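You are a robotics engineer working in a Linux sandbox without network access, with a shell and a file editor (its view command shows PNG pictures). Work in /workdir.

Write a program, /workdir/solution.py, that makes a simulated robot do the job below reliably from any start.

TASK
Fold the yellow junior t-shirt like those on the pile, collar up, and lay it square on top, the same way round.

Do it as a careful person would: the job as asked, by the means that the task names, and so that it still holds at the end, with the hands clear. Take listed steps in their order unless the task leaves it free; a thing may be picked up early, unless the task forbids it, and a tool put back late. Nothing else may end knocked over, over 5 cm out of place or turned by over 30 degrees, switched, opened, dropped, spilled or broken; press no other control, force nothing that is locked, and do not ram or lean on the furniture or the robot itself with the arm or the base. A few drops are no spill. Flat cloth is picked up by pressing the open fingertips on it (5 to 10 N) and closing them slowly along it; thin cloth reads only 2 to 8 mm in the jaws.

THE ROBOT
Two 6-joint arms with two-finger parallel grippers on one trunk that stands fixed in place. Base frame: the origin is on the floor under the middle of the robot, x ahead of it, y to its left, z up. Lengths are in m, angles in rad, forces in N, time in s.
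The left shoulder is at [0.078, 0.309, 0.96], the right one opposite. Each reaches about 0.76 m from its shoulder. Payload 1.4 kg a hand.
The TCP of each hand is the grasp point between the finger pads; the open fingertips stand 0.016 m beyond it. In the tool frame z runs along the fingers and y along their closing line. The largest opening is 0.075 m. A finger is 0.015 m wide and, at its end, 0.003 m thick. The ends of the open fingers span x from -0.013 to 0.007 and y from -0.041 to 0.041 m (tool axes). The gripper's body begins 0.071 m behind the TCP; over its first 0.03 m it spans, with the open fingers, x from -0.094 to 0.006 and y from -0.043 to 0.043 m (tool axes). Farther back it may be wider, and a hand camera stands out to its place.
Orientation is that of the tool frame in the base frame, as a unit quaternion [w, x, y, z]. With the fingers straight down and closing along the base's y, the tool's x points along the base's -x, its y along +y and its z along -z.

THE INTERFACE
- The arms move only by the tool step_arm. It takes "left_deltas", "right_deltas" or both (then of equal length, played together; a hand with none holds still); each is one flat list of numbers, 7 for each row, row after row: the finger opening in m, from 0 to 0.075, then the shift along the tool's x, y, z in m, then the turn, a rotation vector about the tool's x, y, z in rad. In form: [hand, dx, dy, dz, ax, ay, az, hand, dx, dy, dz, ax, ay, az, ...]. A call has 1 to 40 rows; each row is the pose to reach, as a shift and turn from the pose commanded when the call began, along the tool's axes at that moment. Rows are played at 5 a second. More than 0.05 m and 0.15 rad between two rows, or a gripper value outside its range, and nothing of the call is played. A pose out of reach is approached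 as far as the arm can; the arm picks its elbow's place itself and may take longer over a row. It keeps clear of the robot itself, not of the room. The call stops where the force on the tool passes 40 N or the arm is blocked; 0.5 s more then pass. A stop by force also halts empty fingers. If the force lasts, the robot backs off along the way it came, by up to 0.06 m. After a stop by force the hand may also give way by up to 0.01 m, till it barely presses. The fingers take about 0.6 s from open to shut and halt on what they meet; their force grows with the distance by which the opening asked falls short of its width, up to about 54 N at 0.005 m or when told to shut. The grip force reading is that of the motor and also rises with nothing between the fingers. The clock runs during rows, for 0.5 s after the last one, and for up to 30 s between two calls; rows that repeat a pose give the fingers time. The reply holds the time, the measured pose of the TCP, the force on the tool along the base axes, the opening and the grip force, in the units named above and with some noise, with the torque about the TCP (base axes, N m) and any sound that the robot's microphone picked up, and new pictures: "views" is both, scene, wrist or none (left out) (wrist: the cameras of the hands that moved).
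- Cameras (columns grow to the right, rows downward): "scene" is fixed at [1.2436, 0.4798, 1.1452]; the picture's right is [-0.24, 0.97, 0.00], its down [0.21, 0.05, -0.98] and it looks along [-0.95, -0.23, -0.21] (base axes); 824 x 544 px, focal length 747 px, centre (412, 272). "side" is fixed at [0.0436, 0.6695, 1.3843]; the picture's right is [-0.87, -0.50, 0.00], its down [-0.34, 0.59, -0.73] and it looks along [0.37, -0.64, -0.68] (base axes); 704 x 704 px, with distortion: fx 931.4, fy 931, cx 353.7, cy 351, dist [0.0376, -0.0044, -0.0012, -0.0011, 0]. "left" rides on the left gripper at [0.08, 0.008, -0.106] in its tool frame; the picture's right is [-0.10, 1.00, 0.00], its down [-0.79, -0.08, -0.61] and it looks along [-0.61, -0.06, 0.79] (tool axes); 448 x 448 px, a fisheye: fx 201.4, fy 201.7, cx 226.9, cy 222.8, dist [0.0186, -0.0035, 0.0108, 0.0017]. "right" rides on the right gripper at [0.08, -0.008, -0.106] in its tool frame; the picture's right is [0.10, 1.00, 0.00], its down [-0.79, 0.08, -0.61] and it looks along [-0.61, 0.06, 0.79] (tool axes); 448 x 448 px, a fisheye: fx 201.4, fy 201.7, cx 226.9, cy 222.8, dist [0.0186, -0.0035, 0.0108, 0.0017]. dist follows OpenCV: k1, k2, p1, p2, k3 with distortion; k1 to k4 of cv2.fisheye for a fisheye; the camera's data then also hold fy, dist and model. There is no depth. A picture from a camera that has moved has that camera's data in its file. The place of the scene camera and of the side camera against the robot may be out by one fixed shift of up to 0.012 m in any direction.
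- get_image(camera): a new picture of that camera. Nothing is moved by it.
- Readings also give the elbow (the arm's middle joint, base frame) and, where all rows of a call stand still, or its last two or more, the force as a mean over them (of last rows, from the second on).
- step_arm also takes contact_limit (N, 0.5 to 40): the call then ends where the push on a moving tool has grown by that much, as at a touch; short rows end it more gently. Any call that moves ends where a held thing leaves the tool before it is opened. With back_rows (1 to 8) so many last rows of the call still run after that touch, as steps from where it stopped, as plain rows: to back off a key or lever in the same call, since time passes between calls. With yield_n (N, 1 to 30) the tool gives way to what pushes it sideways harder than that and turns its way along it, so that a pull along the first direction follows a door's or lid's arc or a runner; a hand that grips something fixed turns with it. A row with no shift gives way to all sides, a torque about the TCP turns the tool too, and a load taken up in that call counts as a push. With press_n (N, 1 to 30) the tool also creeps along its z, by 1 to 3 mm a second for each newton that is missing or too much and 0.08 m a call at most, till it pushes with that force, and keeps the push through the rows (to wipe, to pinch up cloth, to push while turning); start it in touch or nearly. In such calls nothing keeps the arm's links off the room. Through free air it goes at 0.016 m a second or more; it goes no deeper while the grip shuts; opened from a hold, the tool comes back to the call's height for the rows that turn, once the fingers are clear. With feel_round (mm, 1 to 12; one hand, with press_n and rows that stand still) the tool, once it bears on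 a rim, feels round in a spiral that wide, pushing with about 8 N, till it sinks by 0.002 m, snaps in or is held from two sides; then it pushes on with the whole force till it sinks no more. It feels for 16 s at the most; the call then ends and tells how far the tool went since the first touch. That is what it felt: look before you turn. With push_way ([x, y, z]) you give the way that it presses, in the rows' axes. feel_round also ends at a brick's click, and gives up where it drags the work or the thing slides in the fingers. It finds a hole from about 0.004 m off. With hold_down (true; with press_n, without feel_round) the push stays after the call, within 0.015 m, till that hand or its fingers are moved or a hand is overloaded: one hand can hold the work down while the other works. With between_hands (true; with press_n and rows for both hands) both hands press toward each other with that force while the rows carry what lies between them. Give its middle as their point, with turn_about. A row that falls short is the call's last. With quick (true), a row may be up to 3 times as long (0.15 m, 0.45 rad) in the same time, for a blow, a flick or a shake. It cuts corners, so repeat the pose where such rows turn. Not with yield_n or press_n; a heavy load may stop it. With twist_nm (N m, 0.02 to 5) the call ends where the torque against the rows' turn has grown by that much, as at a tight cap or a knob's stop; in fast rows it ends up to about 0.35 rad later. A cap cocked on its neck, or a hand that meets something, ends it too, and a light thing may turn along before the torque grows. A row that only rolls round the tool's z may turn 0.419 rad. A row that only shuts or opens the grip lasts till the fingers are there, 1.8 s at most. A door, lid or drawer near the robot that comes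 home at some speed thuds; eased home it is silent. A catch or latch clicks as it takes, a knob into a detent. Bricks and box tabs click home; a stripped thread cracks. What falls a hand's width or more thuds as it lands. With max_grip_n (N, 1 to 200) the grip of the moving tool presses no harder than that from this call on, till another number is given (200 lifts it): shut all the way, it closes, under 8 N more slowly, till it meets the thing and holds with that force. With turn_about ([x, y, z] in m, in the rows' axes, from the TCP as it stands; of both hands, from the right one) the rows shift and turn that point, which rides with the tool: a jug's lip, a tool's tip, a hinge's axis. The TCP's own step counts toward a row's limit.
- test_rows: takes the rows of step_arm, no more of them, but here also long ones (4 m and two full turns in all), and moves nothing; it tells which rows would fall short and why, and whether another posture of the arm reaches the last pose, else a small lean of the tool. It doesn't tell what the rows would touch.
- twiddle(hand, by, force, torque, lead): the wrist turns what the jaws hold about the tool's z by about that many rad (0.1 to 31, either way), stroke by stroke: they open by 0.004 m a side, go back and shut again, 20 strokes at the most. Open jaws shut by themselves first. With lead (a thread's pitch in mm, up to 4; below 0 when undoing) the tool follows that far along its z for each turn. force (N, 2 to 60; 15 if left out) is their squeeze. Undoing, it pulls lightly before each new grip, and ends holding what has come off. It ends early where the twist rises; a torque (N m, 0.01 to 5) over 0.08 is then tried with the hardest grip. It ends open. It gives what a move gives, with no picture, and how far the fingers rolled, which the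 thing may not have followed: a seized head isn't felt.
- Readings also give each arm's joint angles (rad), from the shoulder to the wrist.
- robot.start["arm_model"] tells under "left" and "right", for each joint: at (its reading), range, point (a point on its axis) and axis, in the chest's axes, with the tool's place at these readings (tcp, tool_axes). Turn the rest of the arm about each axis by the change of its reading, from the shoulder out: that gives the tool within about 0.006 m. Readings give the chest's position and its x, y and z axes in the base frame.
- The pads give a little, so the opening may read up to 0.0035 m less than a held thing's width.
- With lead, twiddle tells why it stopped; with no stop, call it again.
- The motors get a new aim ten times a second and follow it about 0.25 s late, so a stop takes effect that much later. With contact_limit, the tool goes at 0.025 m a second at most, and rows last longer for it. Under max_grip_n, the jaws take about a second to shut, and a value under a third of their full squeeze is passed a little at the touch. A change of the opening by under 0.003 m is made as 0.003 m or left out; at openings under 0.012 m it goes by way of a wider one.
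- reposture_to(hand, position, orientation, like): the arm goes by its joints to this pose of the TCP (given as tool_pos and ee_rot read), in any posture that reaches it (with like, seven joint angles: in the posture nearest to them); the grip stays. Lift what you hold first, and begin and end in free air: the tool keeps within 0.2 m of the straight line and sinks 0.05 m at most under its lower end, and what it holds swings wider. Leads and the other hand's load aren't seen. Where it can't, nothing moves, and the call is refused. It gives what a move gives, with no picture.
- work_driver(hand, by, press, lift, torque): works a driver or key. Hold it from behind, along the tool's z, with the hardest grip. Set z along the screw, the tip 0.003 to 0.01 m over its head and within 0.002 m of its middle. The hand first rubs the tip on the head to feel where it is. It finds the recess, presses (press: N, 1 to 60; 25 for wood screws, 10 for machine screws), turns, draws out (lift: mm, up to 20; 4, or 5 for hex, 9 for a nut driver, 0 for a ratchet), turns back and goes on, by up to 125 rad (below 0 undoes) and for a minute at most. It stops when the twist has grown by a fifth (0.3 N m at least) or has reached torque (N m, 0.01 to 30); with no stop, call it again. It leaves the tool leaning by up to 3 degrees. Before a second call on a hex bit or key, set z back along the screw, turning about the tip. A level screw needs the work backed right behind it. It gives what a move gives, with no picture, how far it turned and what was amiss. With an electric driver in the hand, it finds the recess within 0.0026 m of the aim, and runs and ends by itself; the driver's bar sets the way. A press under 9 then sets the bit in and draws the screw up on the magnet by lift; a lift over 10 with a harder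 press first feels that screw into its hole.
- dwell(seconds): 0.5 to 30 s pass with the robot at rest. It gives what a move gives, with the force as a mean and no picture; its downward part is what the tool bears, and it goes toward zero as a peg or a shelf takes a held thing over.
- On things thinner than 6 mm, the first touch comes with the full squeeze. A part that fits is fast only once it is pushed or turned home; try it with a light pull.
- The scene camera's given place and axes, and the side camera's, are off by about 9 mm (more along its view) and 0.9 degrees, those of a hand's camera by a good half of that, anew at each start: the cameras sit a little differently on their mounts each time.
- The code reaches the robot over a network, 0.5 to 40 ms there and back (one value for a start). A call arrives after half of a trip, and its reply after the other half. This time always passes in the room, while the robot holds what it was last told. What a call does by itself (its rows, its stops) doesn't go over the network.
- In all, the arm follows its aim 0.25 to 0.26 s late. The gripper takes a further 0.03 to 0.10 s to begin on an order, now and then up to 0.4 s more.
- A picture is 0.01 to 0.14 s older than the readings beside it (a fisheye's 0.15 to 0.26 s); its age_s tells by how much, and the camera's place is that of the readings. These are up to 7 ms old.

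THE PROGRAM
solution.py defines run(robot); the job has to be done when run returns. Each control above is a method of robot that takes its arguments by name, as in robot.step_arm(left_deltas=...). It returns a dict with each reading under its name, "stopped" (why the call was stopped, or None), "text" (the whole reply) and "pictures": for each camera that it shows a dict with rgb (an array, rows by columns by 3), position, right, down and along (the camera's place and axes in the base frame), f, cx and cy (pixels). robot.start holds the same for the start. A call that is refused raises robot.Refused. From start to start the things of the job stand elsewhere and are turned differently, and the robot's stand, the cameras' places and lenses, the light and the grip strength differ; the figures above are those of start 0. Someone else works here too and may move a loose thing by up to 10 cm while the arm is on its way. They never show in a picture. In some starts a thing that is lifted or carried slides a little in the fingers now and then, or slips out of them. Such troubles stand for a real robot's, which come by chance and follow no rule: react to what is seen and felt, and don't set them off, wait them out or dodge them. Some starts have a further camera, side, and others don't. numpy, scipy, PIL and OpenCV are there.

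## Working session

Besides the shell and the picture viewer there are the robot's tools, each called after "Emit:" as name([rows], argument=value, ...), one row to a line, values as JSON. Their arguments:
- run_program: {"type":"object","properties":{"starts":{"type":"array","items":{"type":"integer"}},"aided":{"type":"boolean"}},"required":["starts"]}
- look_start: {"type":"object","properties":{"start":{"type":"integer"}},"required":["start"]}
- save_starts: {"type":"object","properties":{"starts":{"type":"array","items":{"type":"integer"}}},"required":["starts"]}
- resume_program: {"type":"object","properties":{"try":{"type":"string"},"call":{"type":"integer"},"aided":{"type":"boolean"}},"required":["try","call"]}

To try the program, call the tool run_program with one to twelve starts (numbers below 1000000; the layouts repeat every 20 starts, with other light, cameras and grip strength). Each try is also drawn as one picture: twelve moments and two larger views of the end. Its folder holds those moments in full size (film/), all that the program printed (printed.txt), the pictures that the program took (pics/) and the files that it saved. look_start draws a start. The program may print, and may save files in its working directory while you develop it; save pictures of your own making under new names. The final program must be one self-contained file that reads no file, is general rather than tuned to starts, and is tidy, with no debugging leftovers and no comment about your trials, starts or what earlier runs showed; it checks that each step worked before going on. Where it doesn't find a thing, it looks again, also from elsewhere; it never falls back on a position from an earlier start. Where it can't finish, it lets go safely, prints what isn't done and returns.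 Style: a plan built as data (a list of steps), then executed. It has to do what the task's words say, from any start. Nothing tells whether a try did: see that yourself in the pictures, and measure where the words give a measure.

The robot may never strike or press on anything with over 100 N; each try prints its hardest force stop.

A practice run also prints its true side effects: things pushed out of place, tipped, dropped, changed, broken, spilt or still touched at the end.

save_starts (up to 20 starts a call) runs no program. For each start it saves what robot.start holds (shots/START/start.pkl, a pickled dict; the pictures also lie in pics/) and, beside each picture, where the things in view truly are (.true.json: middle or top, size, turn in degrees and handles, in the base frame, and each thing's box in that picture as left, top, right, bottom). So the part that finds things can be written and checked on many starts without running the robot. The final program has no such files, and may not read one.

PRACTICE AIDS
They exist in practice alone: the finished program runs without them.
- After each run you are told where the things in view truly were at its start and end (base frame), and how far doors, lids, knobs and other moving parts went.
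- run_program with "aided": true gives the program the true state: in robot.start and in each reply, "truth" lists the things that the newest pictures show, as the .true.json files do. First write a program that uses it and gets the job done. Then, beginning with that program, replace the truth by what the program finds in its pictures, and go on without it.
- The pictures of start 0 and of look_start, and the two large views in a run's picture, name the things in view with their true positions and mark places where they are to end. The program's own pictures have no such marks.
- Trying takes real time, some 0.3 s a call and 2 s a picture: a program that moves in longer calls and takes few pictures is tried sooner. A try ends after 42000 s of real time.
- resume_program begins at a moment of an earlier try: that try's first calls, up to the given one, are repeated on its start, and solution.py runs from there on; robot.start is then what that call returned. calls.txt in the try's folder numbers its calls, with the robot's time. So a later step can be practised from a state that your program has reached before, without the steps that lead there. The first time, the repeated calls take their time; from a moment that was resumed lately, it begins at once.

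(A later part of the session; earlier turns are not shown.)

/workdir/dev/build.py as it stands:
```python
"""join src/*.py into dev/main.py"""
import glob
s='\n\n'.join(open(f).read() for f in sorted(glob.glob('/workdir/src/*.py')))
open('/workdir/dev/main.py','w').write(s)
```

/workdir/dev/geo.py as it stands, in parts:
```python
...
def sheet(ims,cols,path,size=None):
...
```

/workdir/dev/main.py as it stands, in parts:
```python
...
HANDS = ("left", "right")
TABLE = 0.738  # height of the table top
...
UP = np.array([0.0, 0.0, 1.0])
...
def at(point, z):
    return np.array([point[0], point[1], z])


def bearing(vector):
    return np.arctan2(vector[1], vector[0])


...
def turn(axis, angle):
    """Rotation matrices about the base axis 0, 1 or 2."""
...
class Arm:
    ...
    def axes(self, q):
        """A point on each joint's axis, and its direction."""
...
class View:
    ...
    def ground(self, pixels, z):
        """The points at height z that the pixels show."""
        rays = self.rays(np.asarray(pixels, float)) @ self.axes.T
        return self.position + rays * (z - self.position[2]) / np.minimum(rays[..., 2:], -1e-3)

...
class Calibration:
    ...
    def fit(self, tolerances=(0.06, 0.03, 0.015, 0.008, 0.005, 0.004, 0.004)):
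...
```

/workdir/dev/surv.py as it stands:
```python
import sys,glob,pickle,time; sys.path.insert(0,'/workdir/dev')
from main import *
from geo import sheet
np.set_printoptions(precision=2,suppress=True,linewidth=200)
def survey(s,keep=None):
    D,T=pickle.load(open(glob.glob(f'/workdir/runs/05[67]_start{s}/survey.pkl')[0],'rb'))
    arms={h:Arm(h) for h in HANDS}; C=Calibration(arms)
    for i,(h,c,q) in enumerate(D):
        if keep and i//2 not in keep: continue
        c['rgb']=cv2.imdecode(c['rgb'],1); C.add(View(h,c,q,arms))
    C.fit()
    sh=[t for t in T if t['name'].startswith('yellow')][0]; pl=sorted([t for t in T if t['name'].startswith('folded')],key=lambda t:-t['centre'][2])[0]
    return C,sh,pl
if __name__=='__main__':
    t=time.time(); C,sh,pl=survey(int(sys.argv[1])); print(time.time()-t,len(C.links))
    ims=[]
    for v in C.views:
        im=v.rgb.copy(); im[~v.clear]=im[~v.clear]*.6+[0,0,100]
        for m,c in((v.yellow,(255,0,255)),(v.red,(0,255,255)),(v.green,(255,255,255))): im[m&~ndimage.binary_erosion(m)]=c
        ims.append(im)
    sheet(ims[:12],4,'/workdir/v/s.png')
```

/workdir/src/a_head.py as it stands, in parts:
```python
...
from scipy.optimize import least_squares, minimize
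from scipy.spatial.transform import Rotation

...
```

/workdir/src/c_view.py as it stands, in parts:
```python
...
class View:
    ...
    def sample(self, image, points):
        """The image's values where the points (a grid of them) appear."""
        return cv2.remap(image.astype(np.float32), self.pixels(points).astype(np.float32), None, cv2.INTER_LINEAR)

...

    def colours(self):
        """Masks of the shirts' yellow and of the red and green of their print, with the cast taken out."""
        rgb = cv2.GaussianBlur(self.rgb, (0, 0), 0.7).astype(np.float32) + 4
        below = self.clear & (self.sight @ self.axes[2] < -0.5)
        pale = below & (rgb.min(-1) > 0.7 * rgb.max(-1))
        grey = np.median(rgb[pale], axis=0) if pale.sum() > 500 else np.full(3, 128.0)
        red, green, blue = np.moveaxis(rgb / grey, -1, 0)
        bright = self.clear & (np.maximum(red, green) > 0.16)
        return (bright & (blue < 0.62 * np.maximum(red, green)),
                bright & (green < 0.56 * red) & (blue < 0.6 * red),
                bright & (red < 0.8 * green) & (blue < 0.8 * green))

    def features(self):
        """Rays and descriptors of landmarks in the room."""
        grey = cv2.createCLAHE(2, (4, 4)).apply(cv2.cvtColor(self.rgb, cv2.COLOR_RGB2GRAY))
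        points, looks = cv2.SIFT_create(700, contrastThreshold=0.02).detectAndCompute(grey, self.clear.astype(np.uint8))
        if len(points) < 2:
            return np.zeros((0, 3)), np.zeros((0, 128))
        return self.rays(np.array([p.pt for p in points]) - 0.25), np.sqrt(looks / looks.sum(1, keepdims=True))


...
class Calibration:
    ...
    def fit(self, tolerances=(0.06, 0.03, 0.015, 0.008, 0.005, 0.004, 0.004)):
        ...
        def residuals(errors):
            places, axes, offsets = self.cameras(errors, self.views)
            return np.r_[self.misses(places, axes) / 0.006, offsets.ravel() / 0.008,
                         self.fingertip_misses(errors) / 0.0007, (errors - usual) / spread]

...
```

```bash
cd /workdir; sed -i 's|offsets.ravel() / 0.008|offsets.ravel() / 0.004|' src/c_view.py; python3 dev/build.py; cat > dev/mkcache.py <<'E'
from surv import *
import os
os.makedirs('/workdir/cache',exist_ok=True)
for s in map(int,sys.argv[1:]):
    C,sh,pl=survey(s)
    pickle.dump(({h:C.arms[h].errors for h in HANDS}),open(f'/workdir/cache/err{s}.pkl','wb'))
E
cat > dev/t_tab.py <<'E'
from surv import *
ims=[]
a,b=np.meshgrid(np.arange(1.3,-.3,-.005),np.arange(1.1,-1.3,-.005),indexing='ij'); G=np.stack([a,b,0*a+TABLE],-1)
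for s in map(int,sys.argv[1:]):
    C,sh,pl=survey(s); S=[];W=[];E=[]
    for v in C.views:
        ok=v.sample(v.clear,G)>.99; im=v.sample(v.rgb,G)
        S.append(np.where(ok[...,None],im,np.nan))
        L=np.log(im.mean(-1)+8); g=np.hypot(*np.gradient(cv2.GaussianBlur(L,(0,0),1))); E.append(np.where(ndimage.binary_erosion(ok,iterations=3),g,np.nan))
    ims.append(np.nan_to_num(np.nanmedian(S,0)).astype('u1')); ims.append(np.clip(np.nan_to_num(np.nanmedian(E,0))*6000,0,255).astype('u1'))
sheet(ims,4,'/workdir/v/s.png')
E
cd dev; python3 t_tab.py 0 3 4 12 14 16 2>/dev/null
```

```text
(no output)
```

View /workdir/v/s.png

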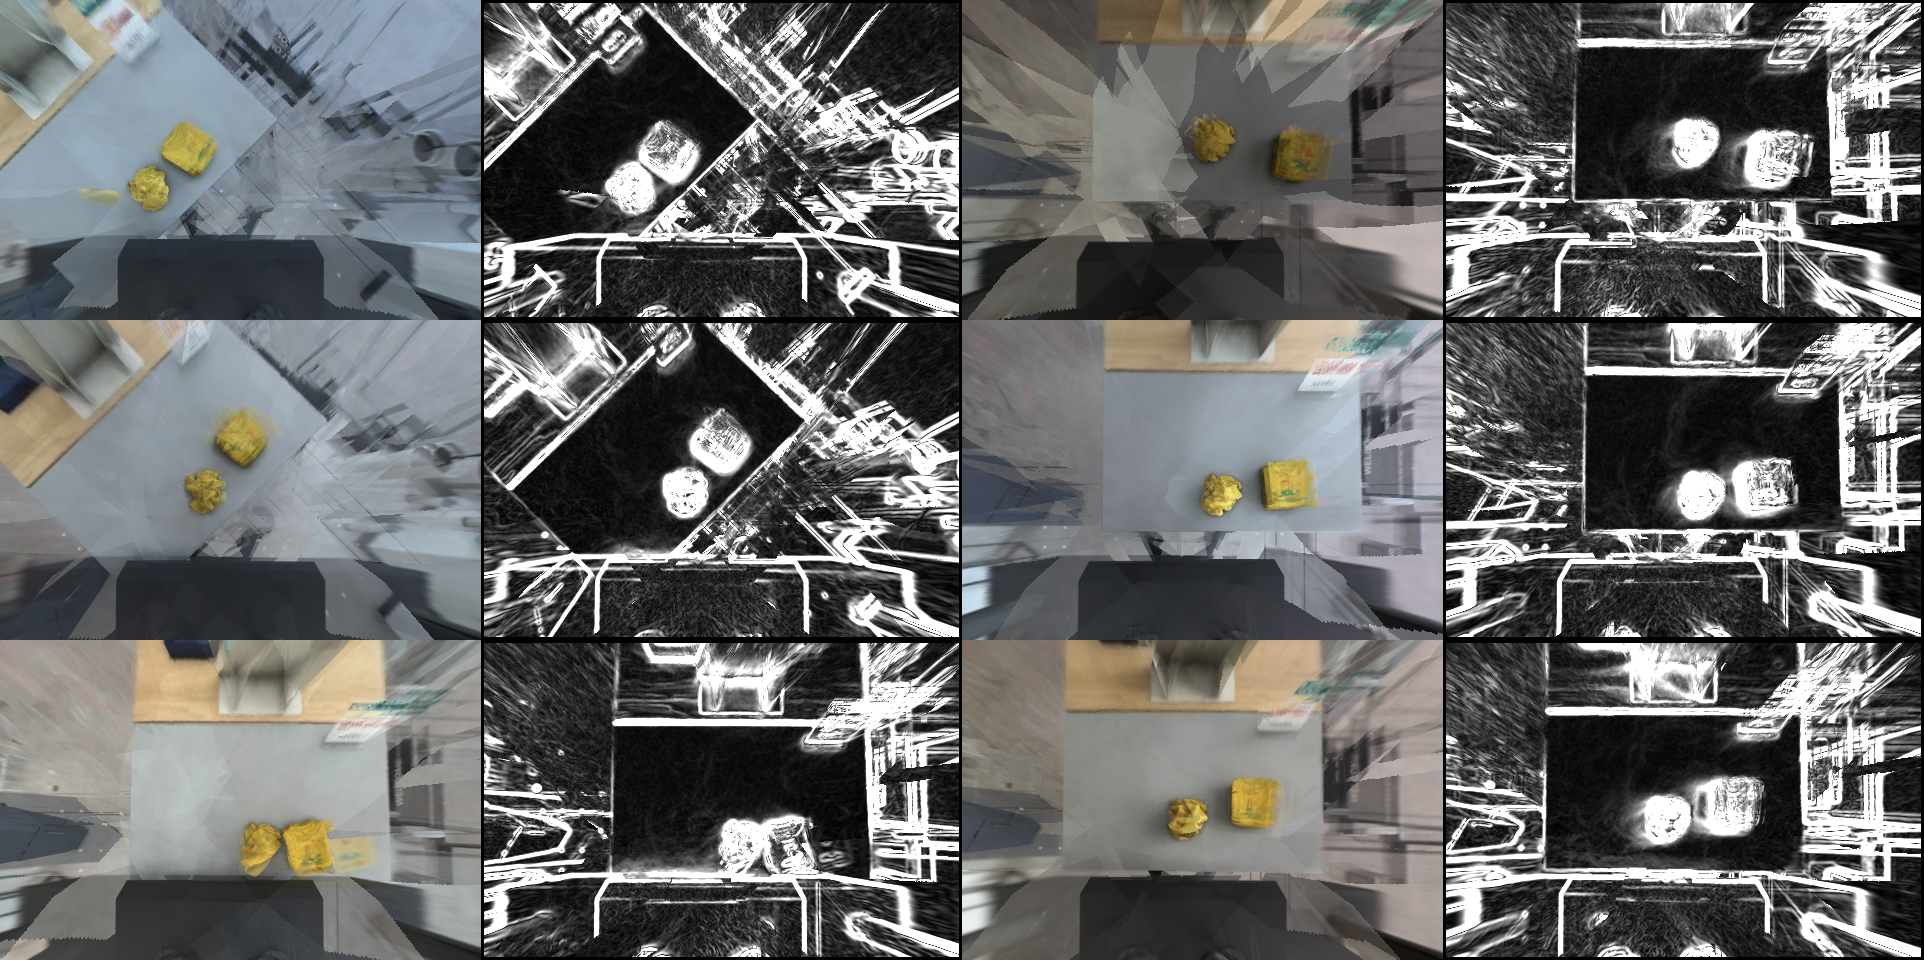

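```bash
cd /workdir; cat > src/d_find.py <<'E'
# ---------------------------------------------------------------- finding things

class Plot:
    """A square grid on the table, for pictures from above."""

    def __init__(self, middle, reach, cell):
        self.middle, self.cell = at(middle, 0), cell
        steps = np.arange(-reach, reach + cell / 2, cell)
        self.points = self.middle + np.stack(np.meshgrid(steps, steps, [0.0], indexing="ij"), -1)[:, :, 0]

    def seen(self, views, images, z):
        """Each view's image on the level z; not a number where that view is blocked."""
        points = self.points + z * UP
        return np.array([np.where(view.sample(view.clear, points) > 0.99, view.sample(image, points), np.nan)
                         for view, image in zip(views, images)])

    def cloth(self, views, z):
        """The cells on the level z that look yellow from everywhere."""
        seen = self.seen(views, [view.yellow for view in views], z)
        return (seen > 0.5).any(0) & ~(seen <= 0.5).any(0)


class Table:
    """The table top: the largest rectangle round a point that looks smooth from all sides."""

    def __init__(self, views, inside):
        plot = Plot(inside, 1.0, 0.005)
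        logs = plot.seen(views, [np.log(view.rgb.mean(-1) + 8) for view in views], TABLE)
        slopes = np.hypot(*np.gradient(ndimage.gaussian_filter(logs, (0, 1, 1), truncate=2), axis=(1, 2)))
        slopes = np.sort(slopes, 0)
        median = np.take_along_axis(slopes, np.isfinite(slopes).sum(0)[None] // 2 % len(views), 0)[0]
        known = np.isfinite(median) & (plot.points[..., 0] > 0.18)
        known &= ndimage.distance_transform_edt(~plot.cloth(views, TABLE + 0.02)) * plot.cell > 0.06
        level = np.percentile(median[known & (np.linalg.norm(plot.points - plot.middle, axis=-1) < 0.4)], 30)
        score, offsets = np.clip(1 - median[known] / (2.5 * level), -2, 0.5), plot.points[known] - plot.middle
        fits = [self.grow(score[::3], offsets[::3] @ turn(2, angle)) + (angle,) for angle in rad(np.arange(-44, 46, 2))]
        _, self.low, self.high, angle = max(fits, key=lambda fit: fit[0])
        self.origin, self.frame = plot.middle, turn(2, angle)

    @staticmethod
    def grow(score, offsets):
        cells = np.clip(np.round(offsets[:, :2] * 100).astype(int) + 100, 0, 200)
        low, high = np.array([90, 90]), np.array([110, 110])
        for axis in (0, 1) * 3:
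            band = (cells[:, 1 - axis] > low[1 - axis]) & (cells[:, 1 - axis] <= high[1 - axis])
            sums = np.cumsum(np.bincount(cells[band, axis], score[band], 201))
            low[axis], high[axis] = sums[:100].argmin(), 100 + sums[100:].argmax()
        return sums[high[1]] - sums[low[1]], (low - 99.5) / 100, (high - 99.5) / 100

    def margin(self, points):
        """How far the points lie inside the nearest edge."""
        local = ((points - self.origin) @ self.frame)[..., :2]
        return np.minimum(local - self.low, self.high - local).min(-1)


Print = namedtuple("Print", "view flag green")  # a view, and the pixels of the flag and of the green under it
Place = namedtuple("Place", "middle heading")  # of a folded shirt; the heading points to its collar


def blobs(view, mask, z, least, most):
    """The pixels that show the middles of the mask's patches whose area on the level z fits."""
    labels, count = ndimage.label(mask)
    rim = ndimage.binary_dilation(~view.clear)
    for label, box in enumerate(ndimage.find_objects(labels), 1):
        rows, columns = np.array(np.nonzero(labels[box] == label)) + [[box[0].start], [box[1].start]]
        if len(rows) >= 6 and not rim[rows, columns].any():
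            pixels = np.column_stack([columns, rows])
            points = view.ground(pixels, z)
            areas = abs(np.cross(view.ground(pixels + [1, 0], z) - points, view.ground(pixels + [0, 1], z) - points)[:, 2])
            if least < areas.sum() < most:
                yield view.pixels(areas @ points / areas.sum())


def prints(views, z):
    """Every sight of the shirts' print, taken to lie on the level z."""
    found = []
    for view in views:
        green = ndimage.binary_fill_holes(ndimage.binary_closing(view.green, iterations=2))
        greens = list(blobs(view, green, z, 0.0007, 0.004))
        for flag in blobs(view, view.red, z, 0.0002, 0.0016):
            found += [Print(view, flag, spot) for spot in greens
                      if 0.045 < np.linalg.norm(view.ground(flag, z) - view.ground(spot, z)) < 0.075]
    return found
E
python3 dev/build.py; cat > dev/t_tab.py <<'E'
from surv import *
ims=[]; R=[]
a,b=np.meshgrid(np.arange(1.3,-.1,-.006),np.arange(1.0,-1.0,-.006),indexing='ij'); G=np.stack([a,b,0*a+TABLE],-1)
for s in range(20):
    C,sh,pl=survey(s); S=[]
    for v in C.views:
        ok=v.sample(v.clear,G)>.99; im=v.sample(v.rgb,G); S.append(np.where(ok[...,None],im,np.nan))
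    im=np.nan_to_num(np.nanmedian(S,0)).astype('u1'); t=time.time(); T=Table(C.views,np.array(sh['centre'])); t=time.time()-t
    m=T.margin(G)>0; im[m&~ndimage.binary_erosion(m)]=(255,0,255); ims.append(im)
    P=prints(C.views,.793); Rp=turn(2,rad(pl['yaw']+90)); c=np.array(pl['centre'])
    rows=[(p.view.hand=='left',np.linalg.norm(p.view.position-c),*((p.view.ground(p.flag,.793)-c)@Rp)[:2]*1000,*((p.view.ground(p.green,.793)-p.view.ground(p.flag,.793))@Rp)[:2]*1000) for p in P]
    rows=np.array(rows); R.append(rows)
    print(s,'%.1fs'%t,(T.high-T.low),round(np.degrees(bearing(T.frame[:,0]))),'heap in %.2f pile in %.2f'%(T.margin(np.array(sh['centre'])),T.margin(c)),'| n',len(P),'L',int(rows[:,0].sum()),np.median(rows[:,2:],0).round(1),rows[:,2:].std(0).round(1))
R=np.vstack(R); near=R[R[:,1]<.45]; print(np.median(near,0),near.std(0))
sheet(ims,5,'/workdir/v/s.png')
E
cd dev; python3 t_tab.py 2>&1 | grep -v -i warn
```

```text
0 1.0s [0.63 1.28] 38 heap in 0.12 pile in 0.15 | n 1 L 1 [  5.3  -5.2 -59.5  11.5] [0. 0. 0. 0.]
1 1.1s [0.64 1.23] -6 heap in 0.17 pile in 0.29 | n 1 L 0 [  1.5  -8.1 -58.9  19.2] [0. 0. 0. 0.]
2 1.0s [0.69 1.25] -2 heap in 0.17 pile in 0.22 | n 5 L 0 [  0.6  -9.6 -59.9  11.5] [2.3 1.3 0.4 0.5]
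Traceback (most recent call last):
  File "/workdir/dev/t_tab.py", line 13, in <module>
    print(s,'%.1fs'%t,(T.high-T.low),round(np.degrees(bearing(T.frame[:,0]))),'heap in %.2f pile in %.2f'%(T.margin(np.array(sh['centre'])),T.margin(c)),'| n',len(P),'L',int(rows[:,0].sum()),np.median(rows[:,2:],0).round(1),rows[:,2:].std(0).round(1))
                                                                                                                                                                              ~~~~^^^^^
IndexError: too many indices for array: array is 1-dimensional, but 2 were indexed
```

View /workdir/v/s.png

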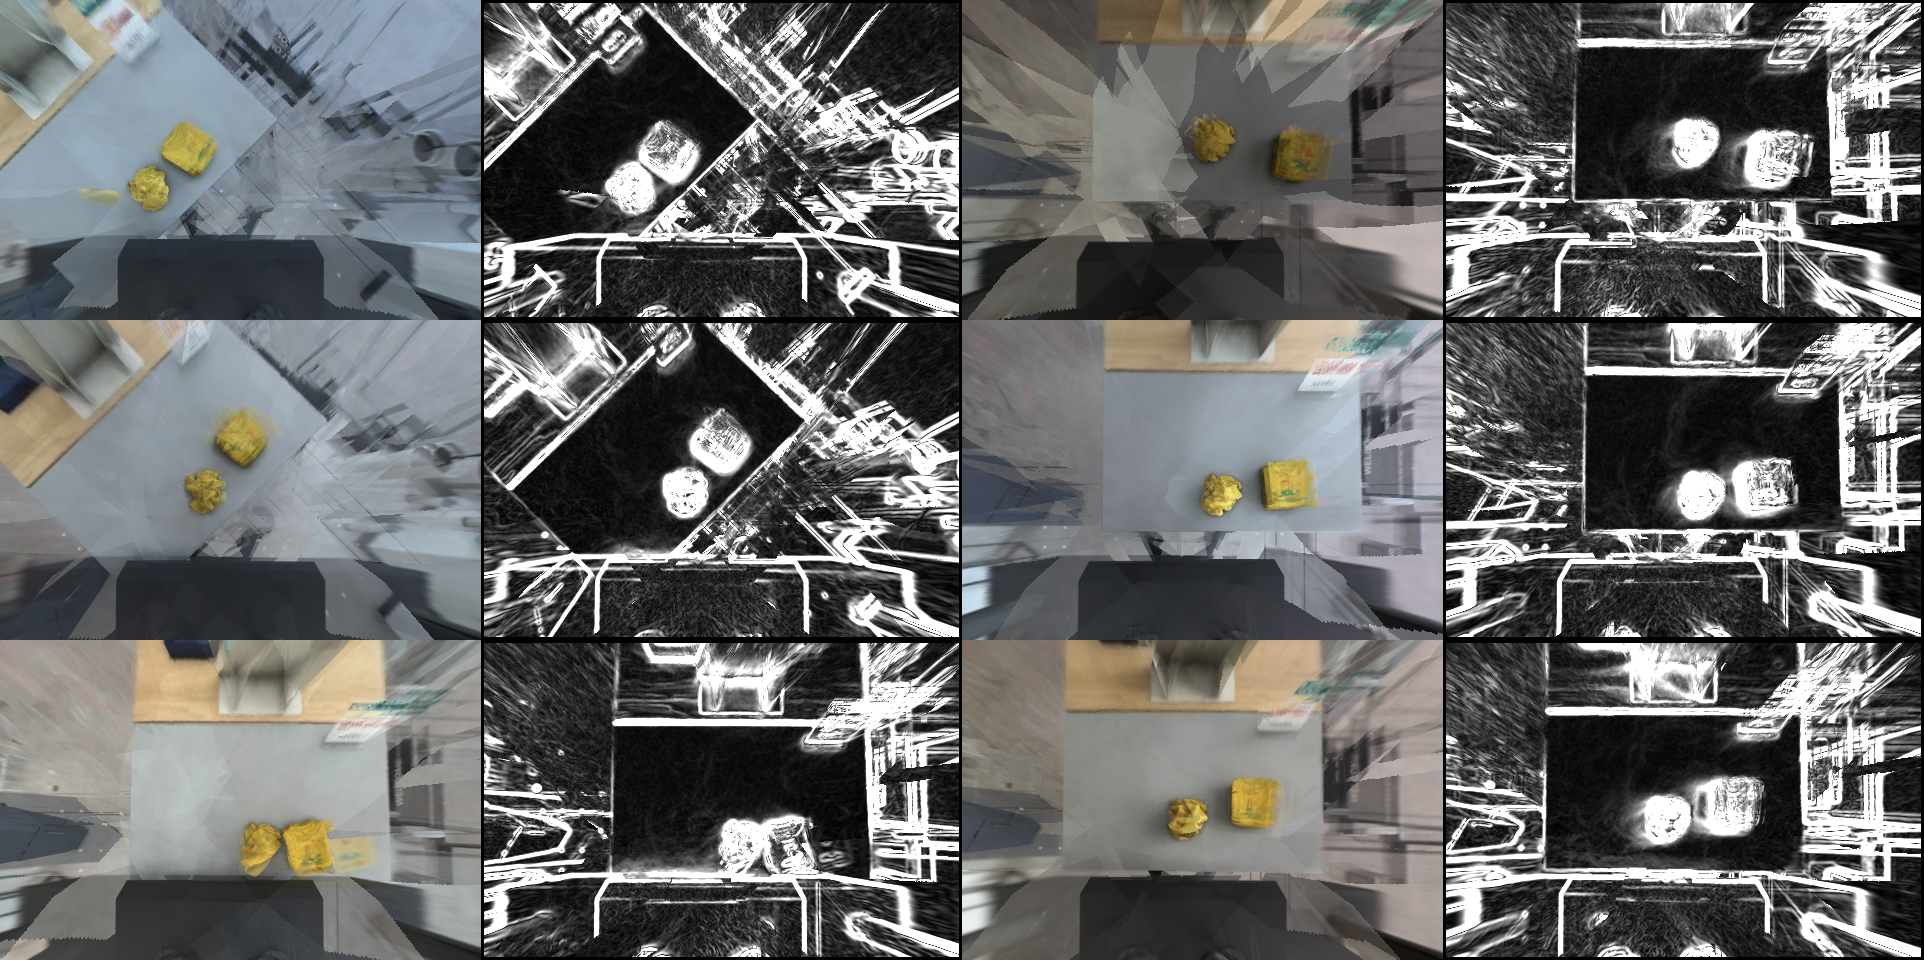

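```bash
cd /workdir; rm -f v/s.png; cat > dev/t_pr.py <<'E'
from surv import *
ims=[]
for s in (0,1,3,8,12,16):
    C,sh,pl=survey(s); c=np.array(pl['centre']); R=turn(2,rad(pl['yaw']+90))
    V=sorted([v for v in C.views if v.sample(v.clear,(c+np.array([[[.05,.05,0],[.05,-.05,0],[-.1,.05,0],[-.1,-.05,0]]])@R.T)).min()>.9],key=lambda v:np.linalg.norm((v.position-c)[:2]))
    for v in (V[0],V[len(V)//2]):
        a,b=np.meshgrid(np.arange(.14,-.14,-.0012),np.arange(.12,-.12,-.0012),indexing='ij')
        G=at(c,.793)+np.stack([a,b,0*a],-1)@R.T
        im=v.sample(v.rgb,G); y=np.median(im[40:-40,40:-40].reshape(-1,3),0); n=(im+4)/(y+4)
        d=np.log(n[...,0]/n[...,1])
        m=im.astype('u1').copy()
        for k,col in((v.red,(0,255,255)),(v.green,(255,255,255))):
            k=v.sample(k,G)>.5; m[k&~ndimage.binary_erosion(k)]=col
        cv2.drawMarker(m,(100,117),(0,0,255))
        ims+= [m,np.clip(128+d*200,0,255).astype('u1')]; print(s,y,d.min().round(2),d.max().round(2))
sheet(ims,8,'/workdir/v/s.png')
E
cd dev; python3 t_pr.py
```

```text
0 [181.78 165.94  83.37] -0.51 0.64
0 [181.78 165.94  83.37] -0.51 0.64Traceback (most recent call last):
  File "/workdir/dev/t_pr.py", line 6, in <module>
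    for v in (V[0],V[len(V)//2]):
              ~^^^
IndexError: list index out of range
```

View /workdir/v/s.png

```text
The path /workdir/v/s.png does not exist. Please provide a valid path.
```

```bash
cd /workdir/dev; sed -i "s/sheet(ims\[:12\],4,'\/workdir\/v\/s.png')/sheet(ims,5,'\/workdir\/v\/s.png',380)/" surv.py; python3 surv.py 1
```

```text
1.9028856754302979 793
```

View /workdir/v/s.png

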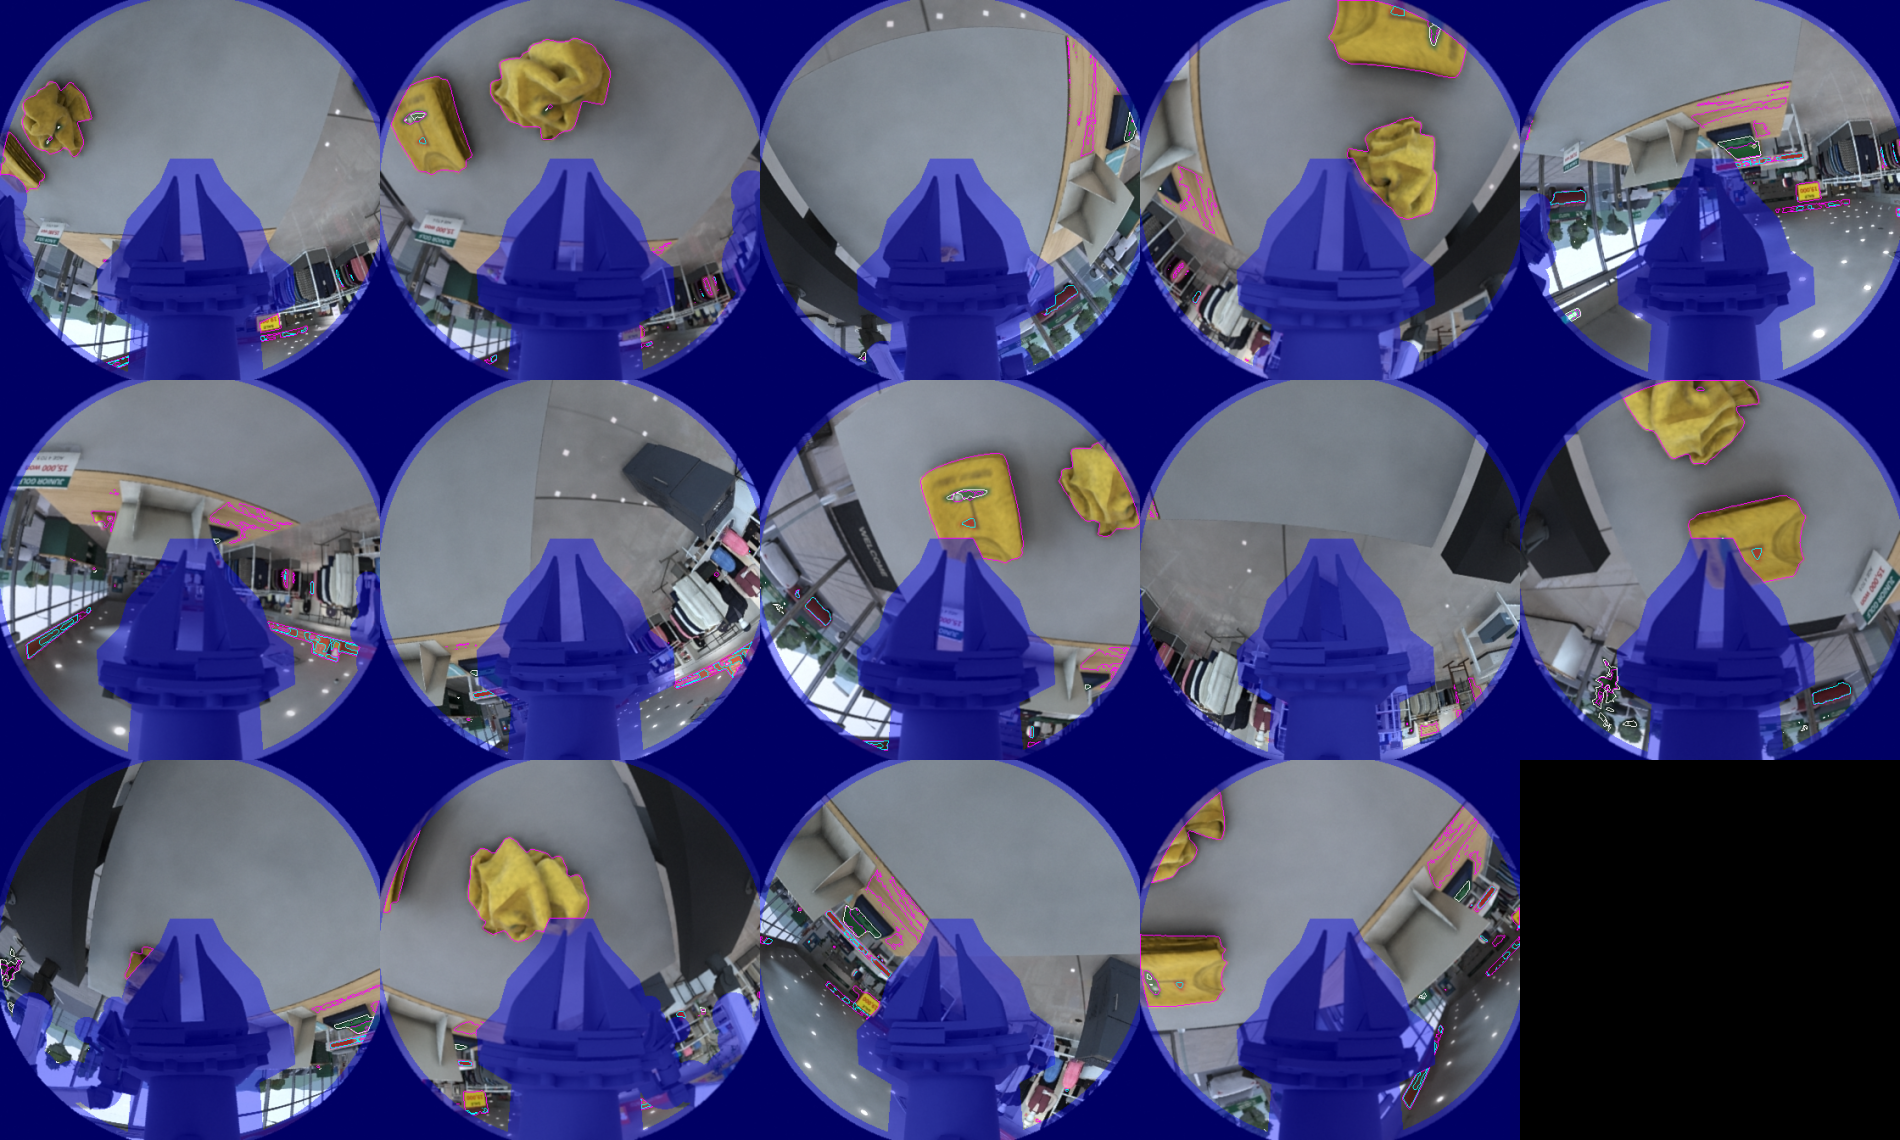

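```bash
cd /workdir; rm -f v/s.png; python3 - <<'E'
p='/workdir/src/c_view.py'; s=open(p).read()
a=s.index('    def colours(self):'); b=s.index('    def features(self):')
s=s[:a]+'''    def colours(self):
        """Masks of the shirts and of the red and the green of their print, with the colour cast taken out."""
        rgb = cv2.GaussianBlur(self.rgb, (0, 0), 0.7).astype(np.float32) + 4
        below = self.clear & (self.sight @ self.axes[2] < -0.4)
        pale = below & (rgb.min(-1) > 0.7 * rgb.max(-1))
        grey = np.median(rgb[pale], axis=0) if pale.sum() > 500 else np.full(3, 128.0)
        red, green, blue = np.moveaxis(rgb / grey, -1, 0)
        strongest = np.maximum(red, green)
        yellow = self.clear & (strongest > 0.16) & ((blue < 0.62 * strongest) | (red < 0.8 * green))
        holes, _ = ndimage.label(ndimage.binary_fill_holes(yellow) & ~yellow)
        yellow |= (np.bincount(holes.ravel()) < 120)[holes]
        inner = ndimage.binary_erosion(yellow)
        tone = np.log(red / green)
        tone -= np.median(tone[inner & below]) if (inner & below).sum() > 500 else 0.18
        return yellow, inner & (tone > 0.27), inner & (tone < -0.19)

'''+s[b:]
open(p,'w').write(s)
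p='/workdir/src/d_find.py'; s=open(p).read()
s=s.replace('''        green = ndimage.binary_fill_holes(ndimage.binary_closing(view.green, iterations=2))
''','''        green = ndimage.binary_fill_holes(ndimage.binary_closing(view.green))
''')
open(p,'w').write(s)
E
python3 dev/build.py; cd dev; sed -i 's/\[\[\[.05,.05,0\],\[.05,-.05,0\],\[-.1,.05,0\],\[-.1,-.05,0\]\]\]/[[[.02,0,0],[-.06,.04,0],[-.06,-.04,0]]]/' t_pr.py;  python3 t_pr.py
```

```text
0 [161.56 148.97  62.95] -0.65 0.83
0 [181.22 167.82  83.56] -0.5 0.65
1 [169.42 144.41  61.48] -0.61 0.8
1 [179.5  154.25  76.97] -0.45 0.59
3 [111.81  93.09  42.38] -0.49 0.65
3 [111.81  93.09  42.38] -0.49 0.65
8 [176.28 143.68  57.24] -0.58 0.79
8 [203.88 168.43  79.06] -0.46 0.63
12 [181.17 160.24  71.79] -0.59 0.78
12 [191.56 171.11  87.81] -0.46 0.61
16 [190.82 156.56  59.98] -0.6 0.82
16 [189.56 156.69  67.01] -0.71 0.77
```

View /workdir/v/s.png

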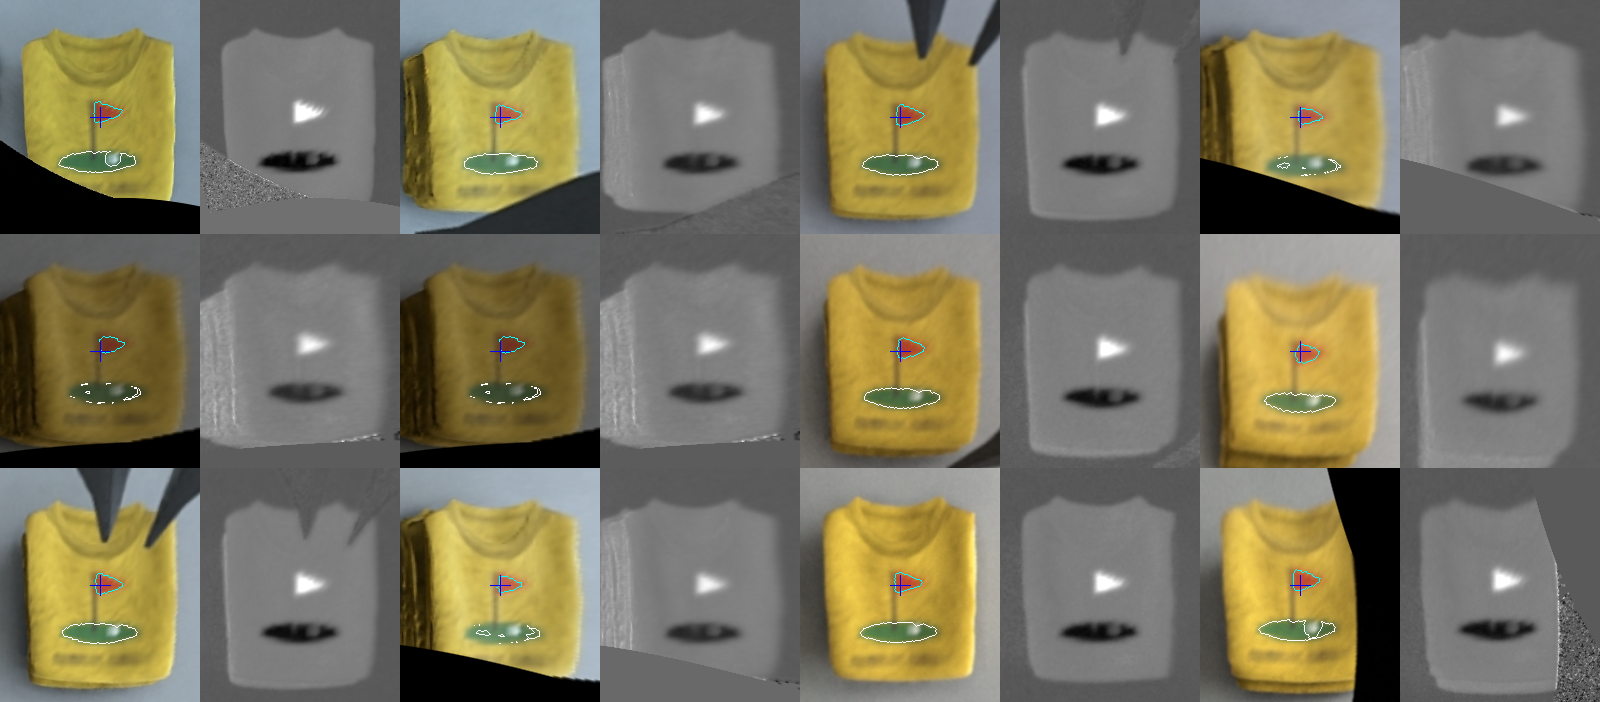

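```bash
cd /workdir; rm -f v/s.png; sed -i 's/(red < 0.8 \* green))/(red < 0.88 * green))/; s/< 120)\[holes\]/< 200)[holes]/' src/c_view.py; python3 dev/build.py; cd dev; python3 t_tab.py 2>&1 | grep -v -i warn
```

```text
0 1.0s [0.64 1.28] 38 heap in 0.12 pile in 0.15 | n 5 L 4 [  5.2  -5.9 -59.    7.3] [2.6 1.9 0.6 8.3]
1 0.9s [0.64 1.24] -6 heap in 0.17 pile in 0.29 | n 3 L 0 [  2.   -8.5 -59.1   7.1] [0.5 0.6 0.2 1. ]
2 1.0s [0.69 1.25] -2 heap in 0.17 pile in 0.22 | n 6 L 1 [  1.3  -9.8 -59.8   8.7] [4.  1.8 0.8 1.1]
3 0.9s [0.74 0.94] 0 heap in 0.28 pile in -0.03 | n 3 L 0 [  6.9  -7.3 -57.9   8.1] [1.5 2.4 0.3 0.6]
4 1.0s [0.68 1.26] 40 heap in 0.12 pile in 0.20 | n 6 L 1 [  4.3  -2.5 -59.    8. ] [1.5 1.5 0.5 1.5]
5 1.0s [0.75 1.25] 0 heap in 0.15 pile in 0.20 | n 7 L 1 [  6.8  -8.4 -58.7   8.4] [0.9 1.9 0.7 2.4]
6 1.0s [0.65 1.24] 38 heap in 0.12 pile in 0.26 | n 5 L 2 [  1.6  -5.9 -58.    6.5] [1.2 2.3 0.2 5.7]
7 1.0s [0.75 1.27] 0 heap in 0.24 pile in 0.24 | n 7 L 1 [  5.2  -7.1 -59.3   9.4] [1.5 6.8 0.7 1.1]
8 1.0s [0.69 1.24] -2 heap in 0.26 pile in 0.25 | n 3 L 0 [  0.6  -8.7 -58.8   8.7] [2.6 1.3 0.4 0.3]
9 1.0s [0.65 1.24] -6 heap in 0.18 pile in 0.20 | n 5 L 0 [  3.6  -8.6 -58.9   9.4] [0.9 1.2 0.3 0.4]
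10 1.1s [0.76 1.27] 0 heap in 0.14 pile in 0.20 | n 6 L 1 [  7.6  -4.3 -58.9   9.4] [2.8 7.7 0.3 2.6]
11 0.9s [0.68 1.28] 0 heap in 0.26 pile in 0.28 | n 4 L 0 [  1.6 -24.1 -63.1   8.1] [7.8 7.3 0.8 6.3]
12 1.0s [0.65 1.26] 0 heap in 0.15 pile in 0.20 | n 3 L 0 [  1.1  -7.3 -58.7   7.2] [0.4 1.2 0.2 0.8]
13 1.1s [0.64 1.23] -2 heap in 0.20 pile in 0.19 | n 3 L 1 [ -0.4  -8.8 -56.9   7.5] [0.3 3.9 1.2 2.7]
14 1.0s [0.51 1.24] -4 heap in 0.01 pile in 0.02 | n 2 L 0 [  2.4  -3.5 -59.4   8.4] [0.2 0.9 0.3 0.4]
15 1.1s [0.64 1.24] -6 heap in 0.09 pile in 0.19 | n 4 L 0 [  6.3  -8.  -58.9   8.5] [0.4 1.  0.4 5.3]
16 1.0s [0.64 1.23] -6 heap in 0.20 pile in 0.30 | n 7 L 1 [  2.3  -6.3 -59.3   8.3] [1.6 1.  0.6 0.5]
17 1.0s [0.62 1.24] -6 heap in 0.10 pile in 0.25 | n 6 L 1 [  3.4  -7.7 -59.    8.9] [0.5 1.4 0.2 0.9]
18 1.0s [0.63 1.27] 38 heap in 0.10 pile in 0.18 | n 7 L 2 [  5.6  -4.  -58.9   8.2] [4.1 2.4 0.6 1. ]
19 1.1s [0.67 1.22] -2 heap in 0.24 pile in 0.19 | n 3 L 0 [  1.3  -6.9 -58.6   7.6] [0.5 1.4 0.2 1. ]
[  0.     0.34   4.34  -7.3  -58.96   8.83] [0.26 0.04 3.17 3.74 1.19 3.51]
```

View /workdir/v/s.png

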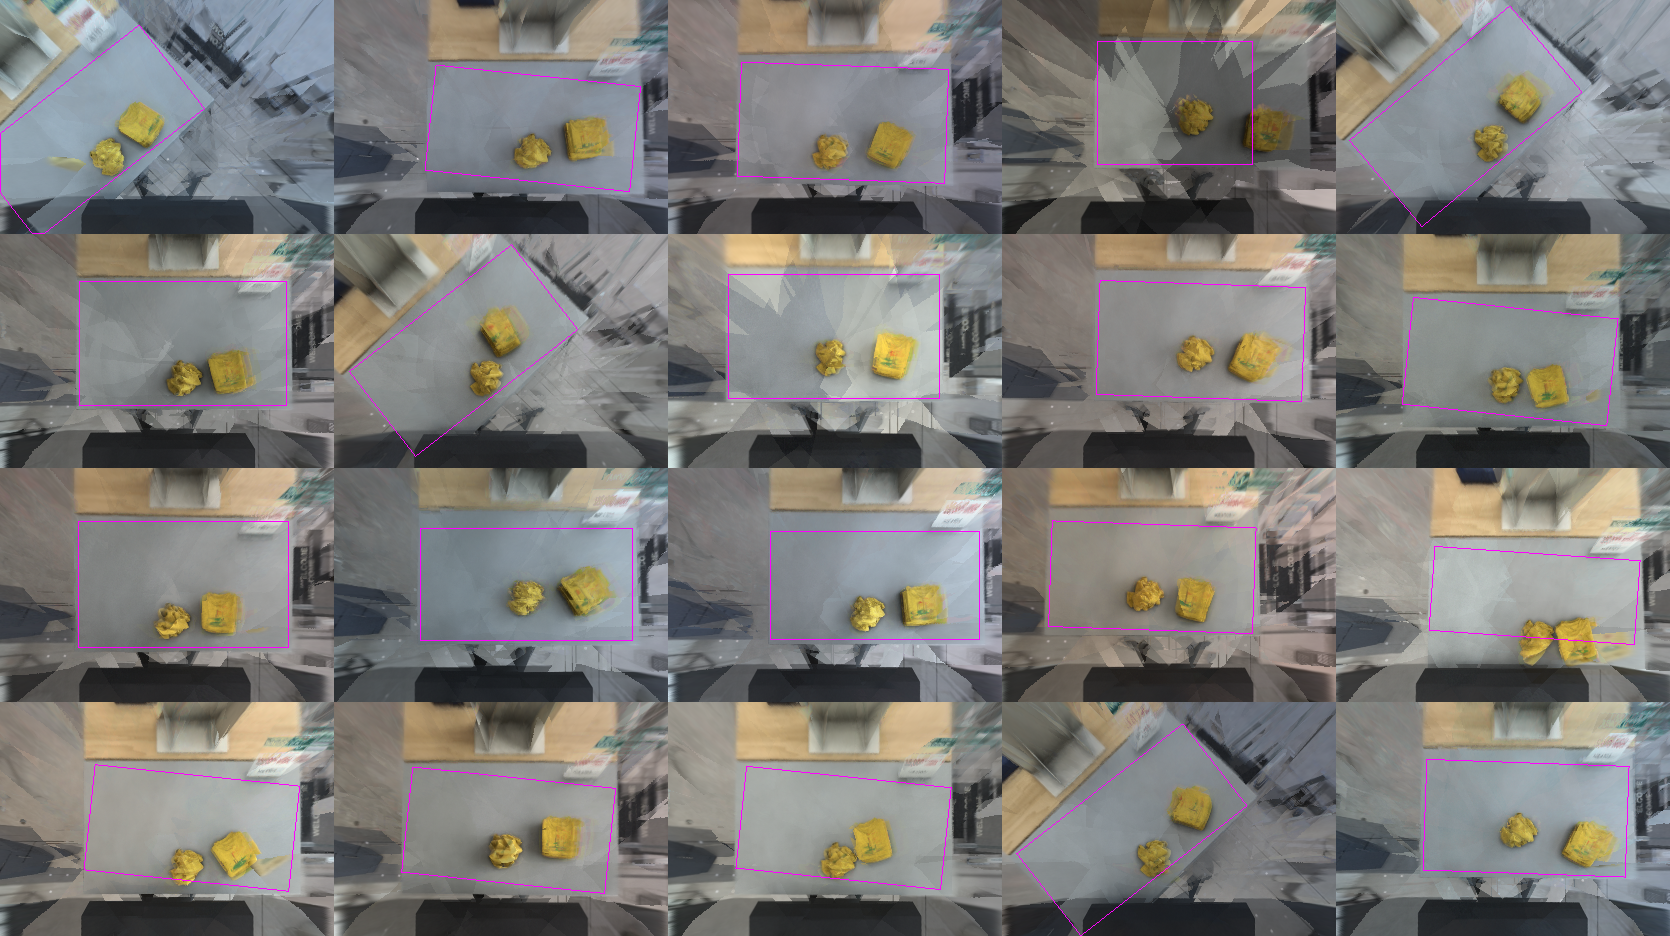

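```bash
cd /workdir; rm -f v/s.png; python3 - <<'E'
p='/workdir/src/d_find.py'; s=open(p).read()
a=s.index('class Table:'); b=s.index('Print = ')
s=s[:a]+'''class Table:
    """The table top: the hull of the area round the shirts that looks smooth from all sides."""

    def __init__(self, views, pile):
        plot = Plot(pile, 1.0, 0.005)
        logs = plot.seen(views, [np.log(view.rgb.mean(-1) + 8) for view in views], TABLE)
        slopes = np.sort(np.hypot(*np.gradient(ndimage.gaussian_filter(logs, (0, 1, 1), truncate=2), axis=(1, 2))), 0)
        slope = np.take_along_axis(slopes, np.isfinite(slopes).sum(0)[None] // 2 % len(views), 0)[0]
        near = np.linalg.norm(plot.points - plot.middle, axis=-1) < 0.45
        smooth = (slope < 3 * np.nanpercentile(slope[near], 20)) & (plot.points[..., 0] > 0.17)
        labels, _ = ndimage.label(ndimage.binary_opening(smooth, disc(6)))
        top = labels == np.bincount(labels[near & (labels > 0)]).argmax()
        top |= plot.cloth(views, TABLE) & near & (plot.points[..., 0] > 0.17)
        self.edges = ConvexHull(plot.points[top][:, :2]).equations

    def margin(self, points):
        """How far the points lie inside the nearest edge."""
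        return -(points[..., :2] @ self.edges[:, :2].T + self.edges[:, 2]).max(-1)


'''+s[b:]
s=s.replace('class Plot:','''def disc(radius):
    return np.hypot(*np.mgrid[-radius:radius + 1, -radius:radius + 1]) < radius + 0.5


class Plot:''')
open(p,'w').write(s)
p='/workdir/src/a_head.py'; s=open(p).read()
s=s.replace('from scipy.spatial.transform','from scipy.spatial import ConvexHull\nfrom scipy.spatial.transform'); open(p,'w').write(s)
p='/workdir/dev/t_tab.py'; s=open(p).read()
s=s.replace("Table(C.views,np.array(sh['centre']))","Table(C.views,np.array(pl['centre']))").replace("(T.high-T.low),round(np.degrees(bearing(T.frame[:,0]))),",""); open(p,'w').write(s)
E
python3 dev/build.py; cd dev; python3 t_tab.py 2>&1 | grep -v -i warn | cut -d'|' -f1 | paste - - -
```

```text
0 1.0s heap in 0.10 pile in 0.15 	1 0.9s heap in 0.19 pile in 0.30 	2 1.0s heap in 0.19 pile in 0.24 
3 1.0s heap in 0.28 pile in 0.13 	4 0.9s heap in 0.16 pile in 0.22 	5 0.9s heap in 0.14 pile in 0.16 
6 0.9s heap in 0.11 pile in 0.29 	7 0.9s heap in 0.25 pile in 0.25 	8 1.0s heap in 0.27 pile in 0.25 
9 1.0s heap in 0.23 pile in 0.22 	10 1.0s heap in 0.12 pile in 0.16 	11 0.9s heap in 0.27 pile in 0.29 
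12 0.9s heap in 0.15 pile in 0.19 	13 0.9s heap in 0.22 pile in 0.19 	14 0.9s heap in 0.10 pile in 0.12 
15 1.0s heap in 0.09 pile in 0.13 	16 1.0s heap in 0.23 pile in 0.31 	17 0.8s heap in 0.17 pile in 0.29 
18 0.8s heap in 0.09 pile in 0.18 	19 0.9s heap in 0.26 pile in 0.17 	[  0.     0.34   4.34  -7.3  -58.96   8.83] [0.26 0.04 3.17 3.74 1.19 3.51]
```

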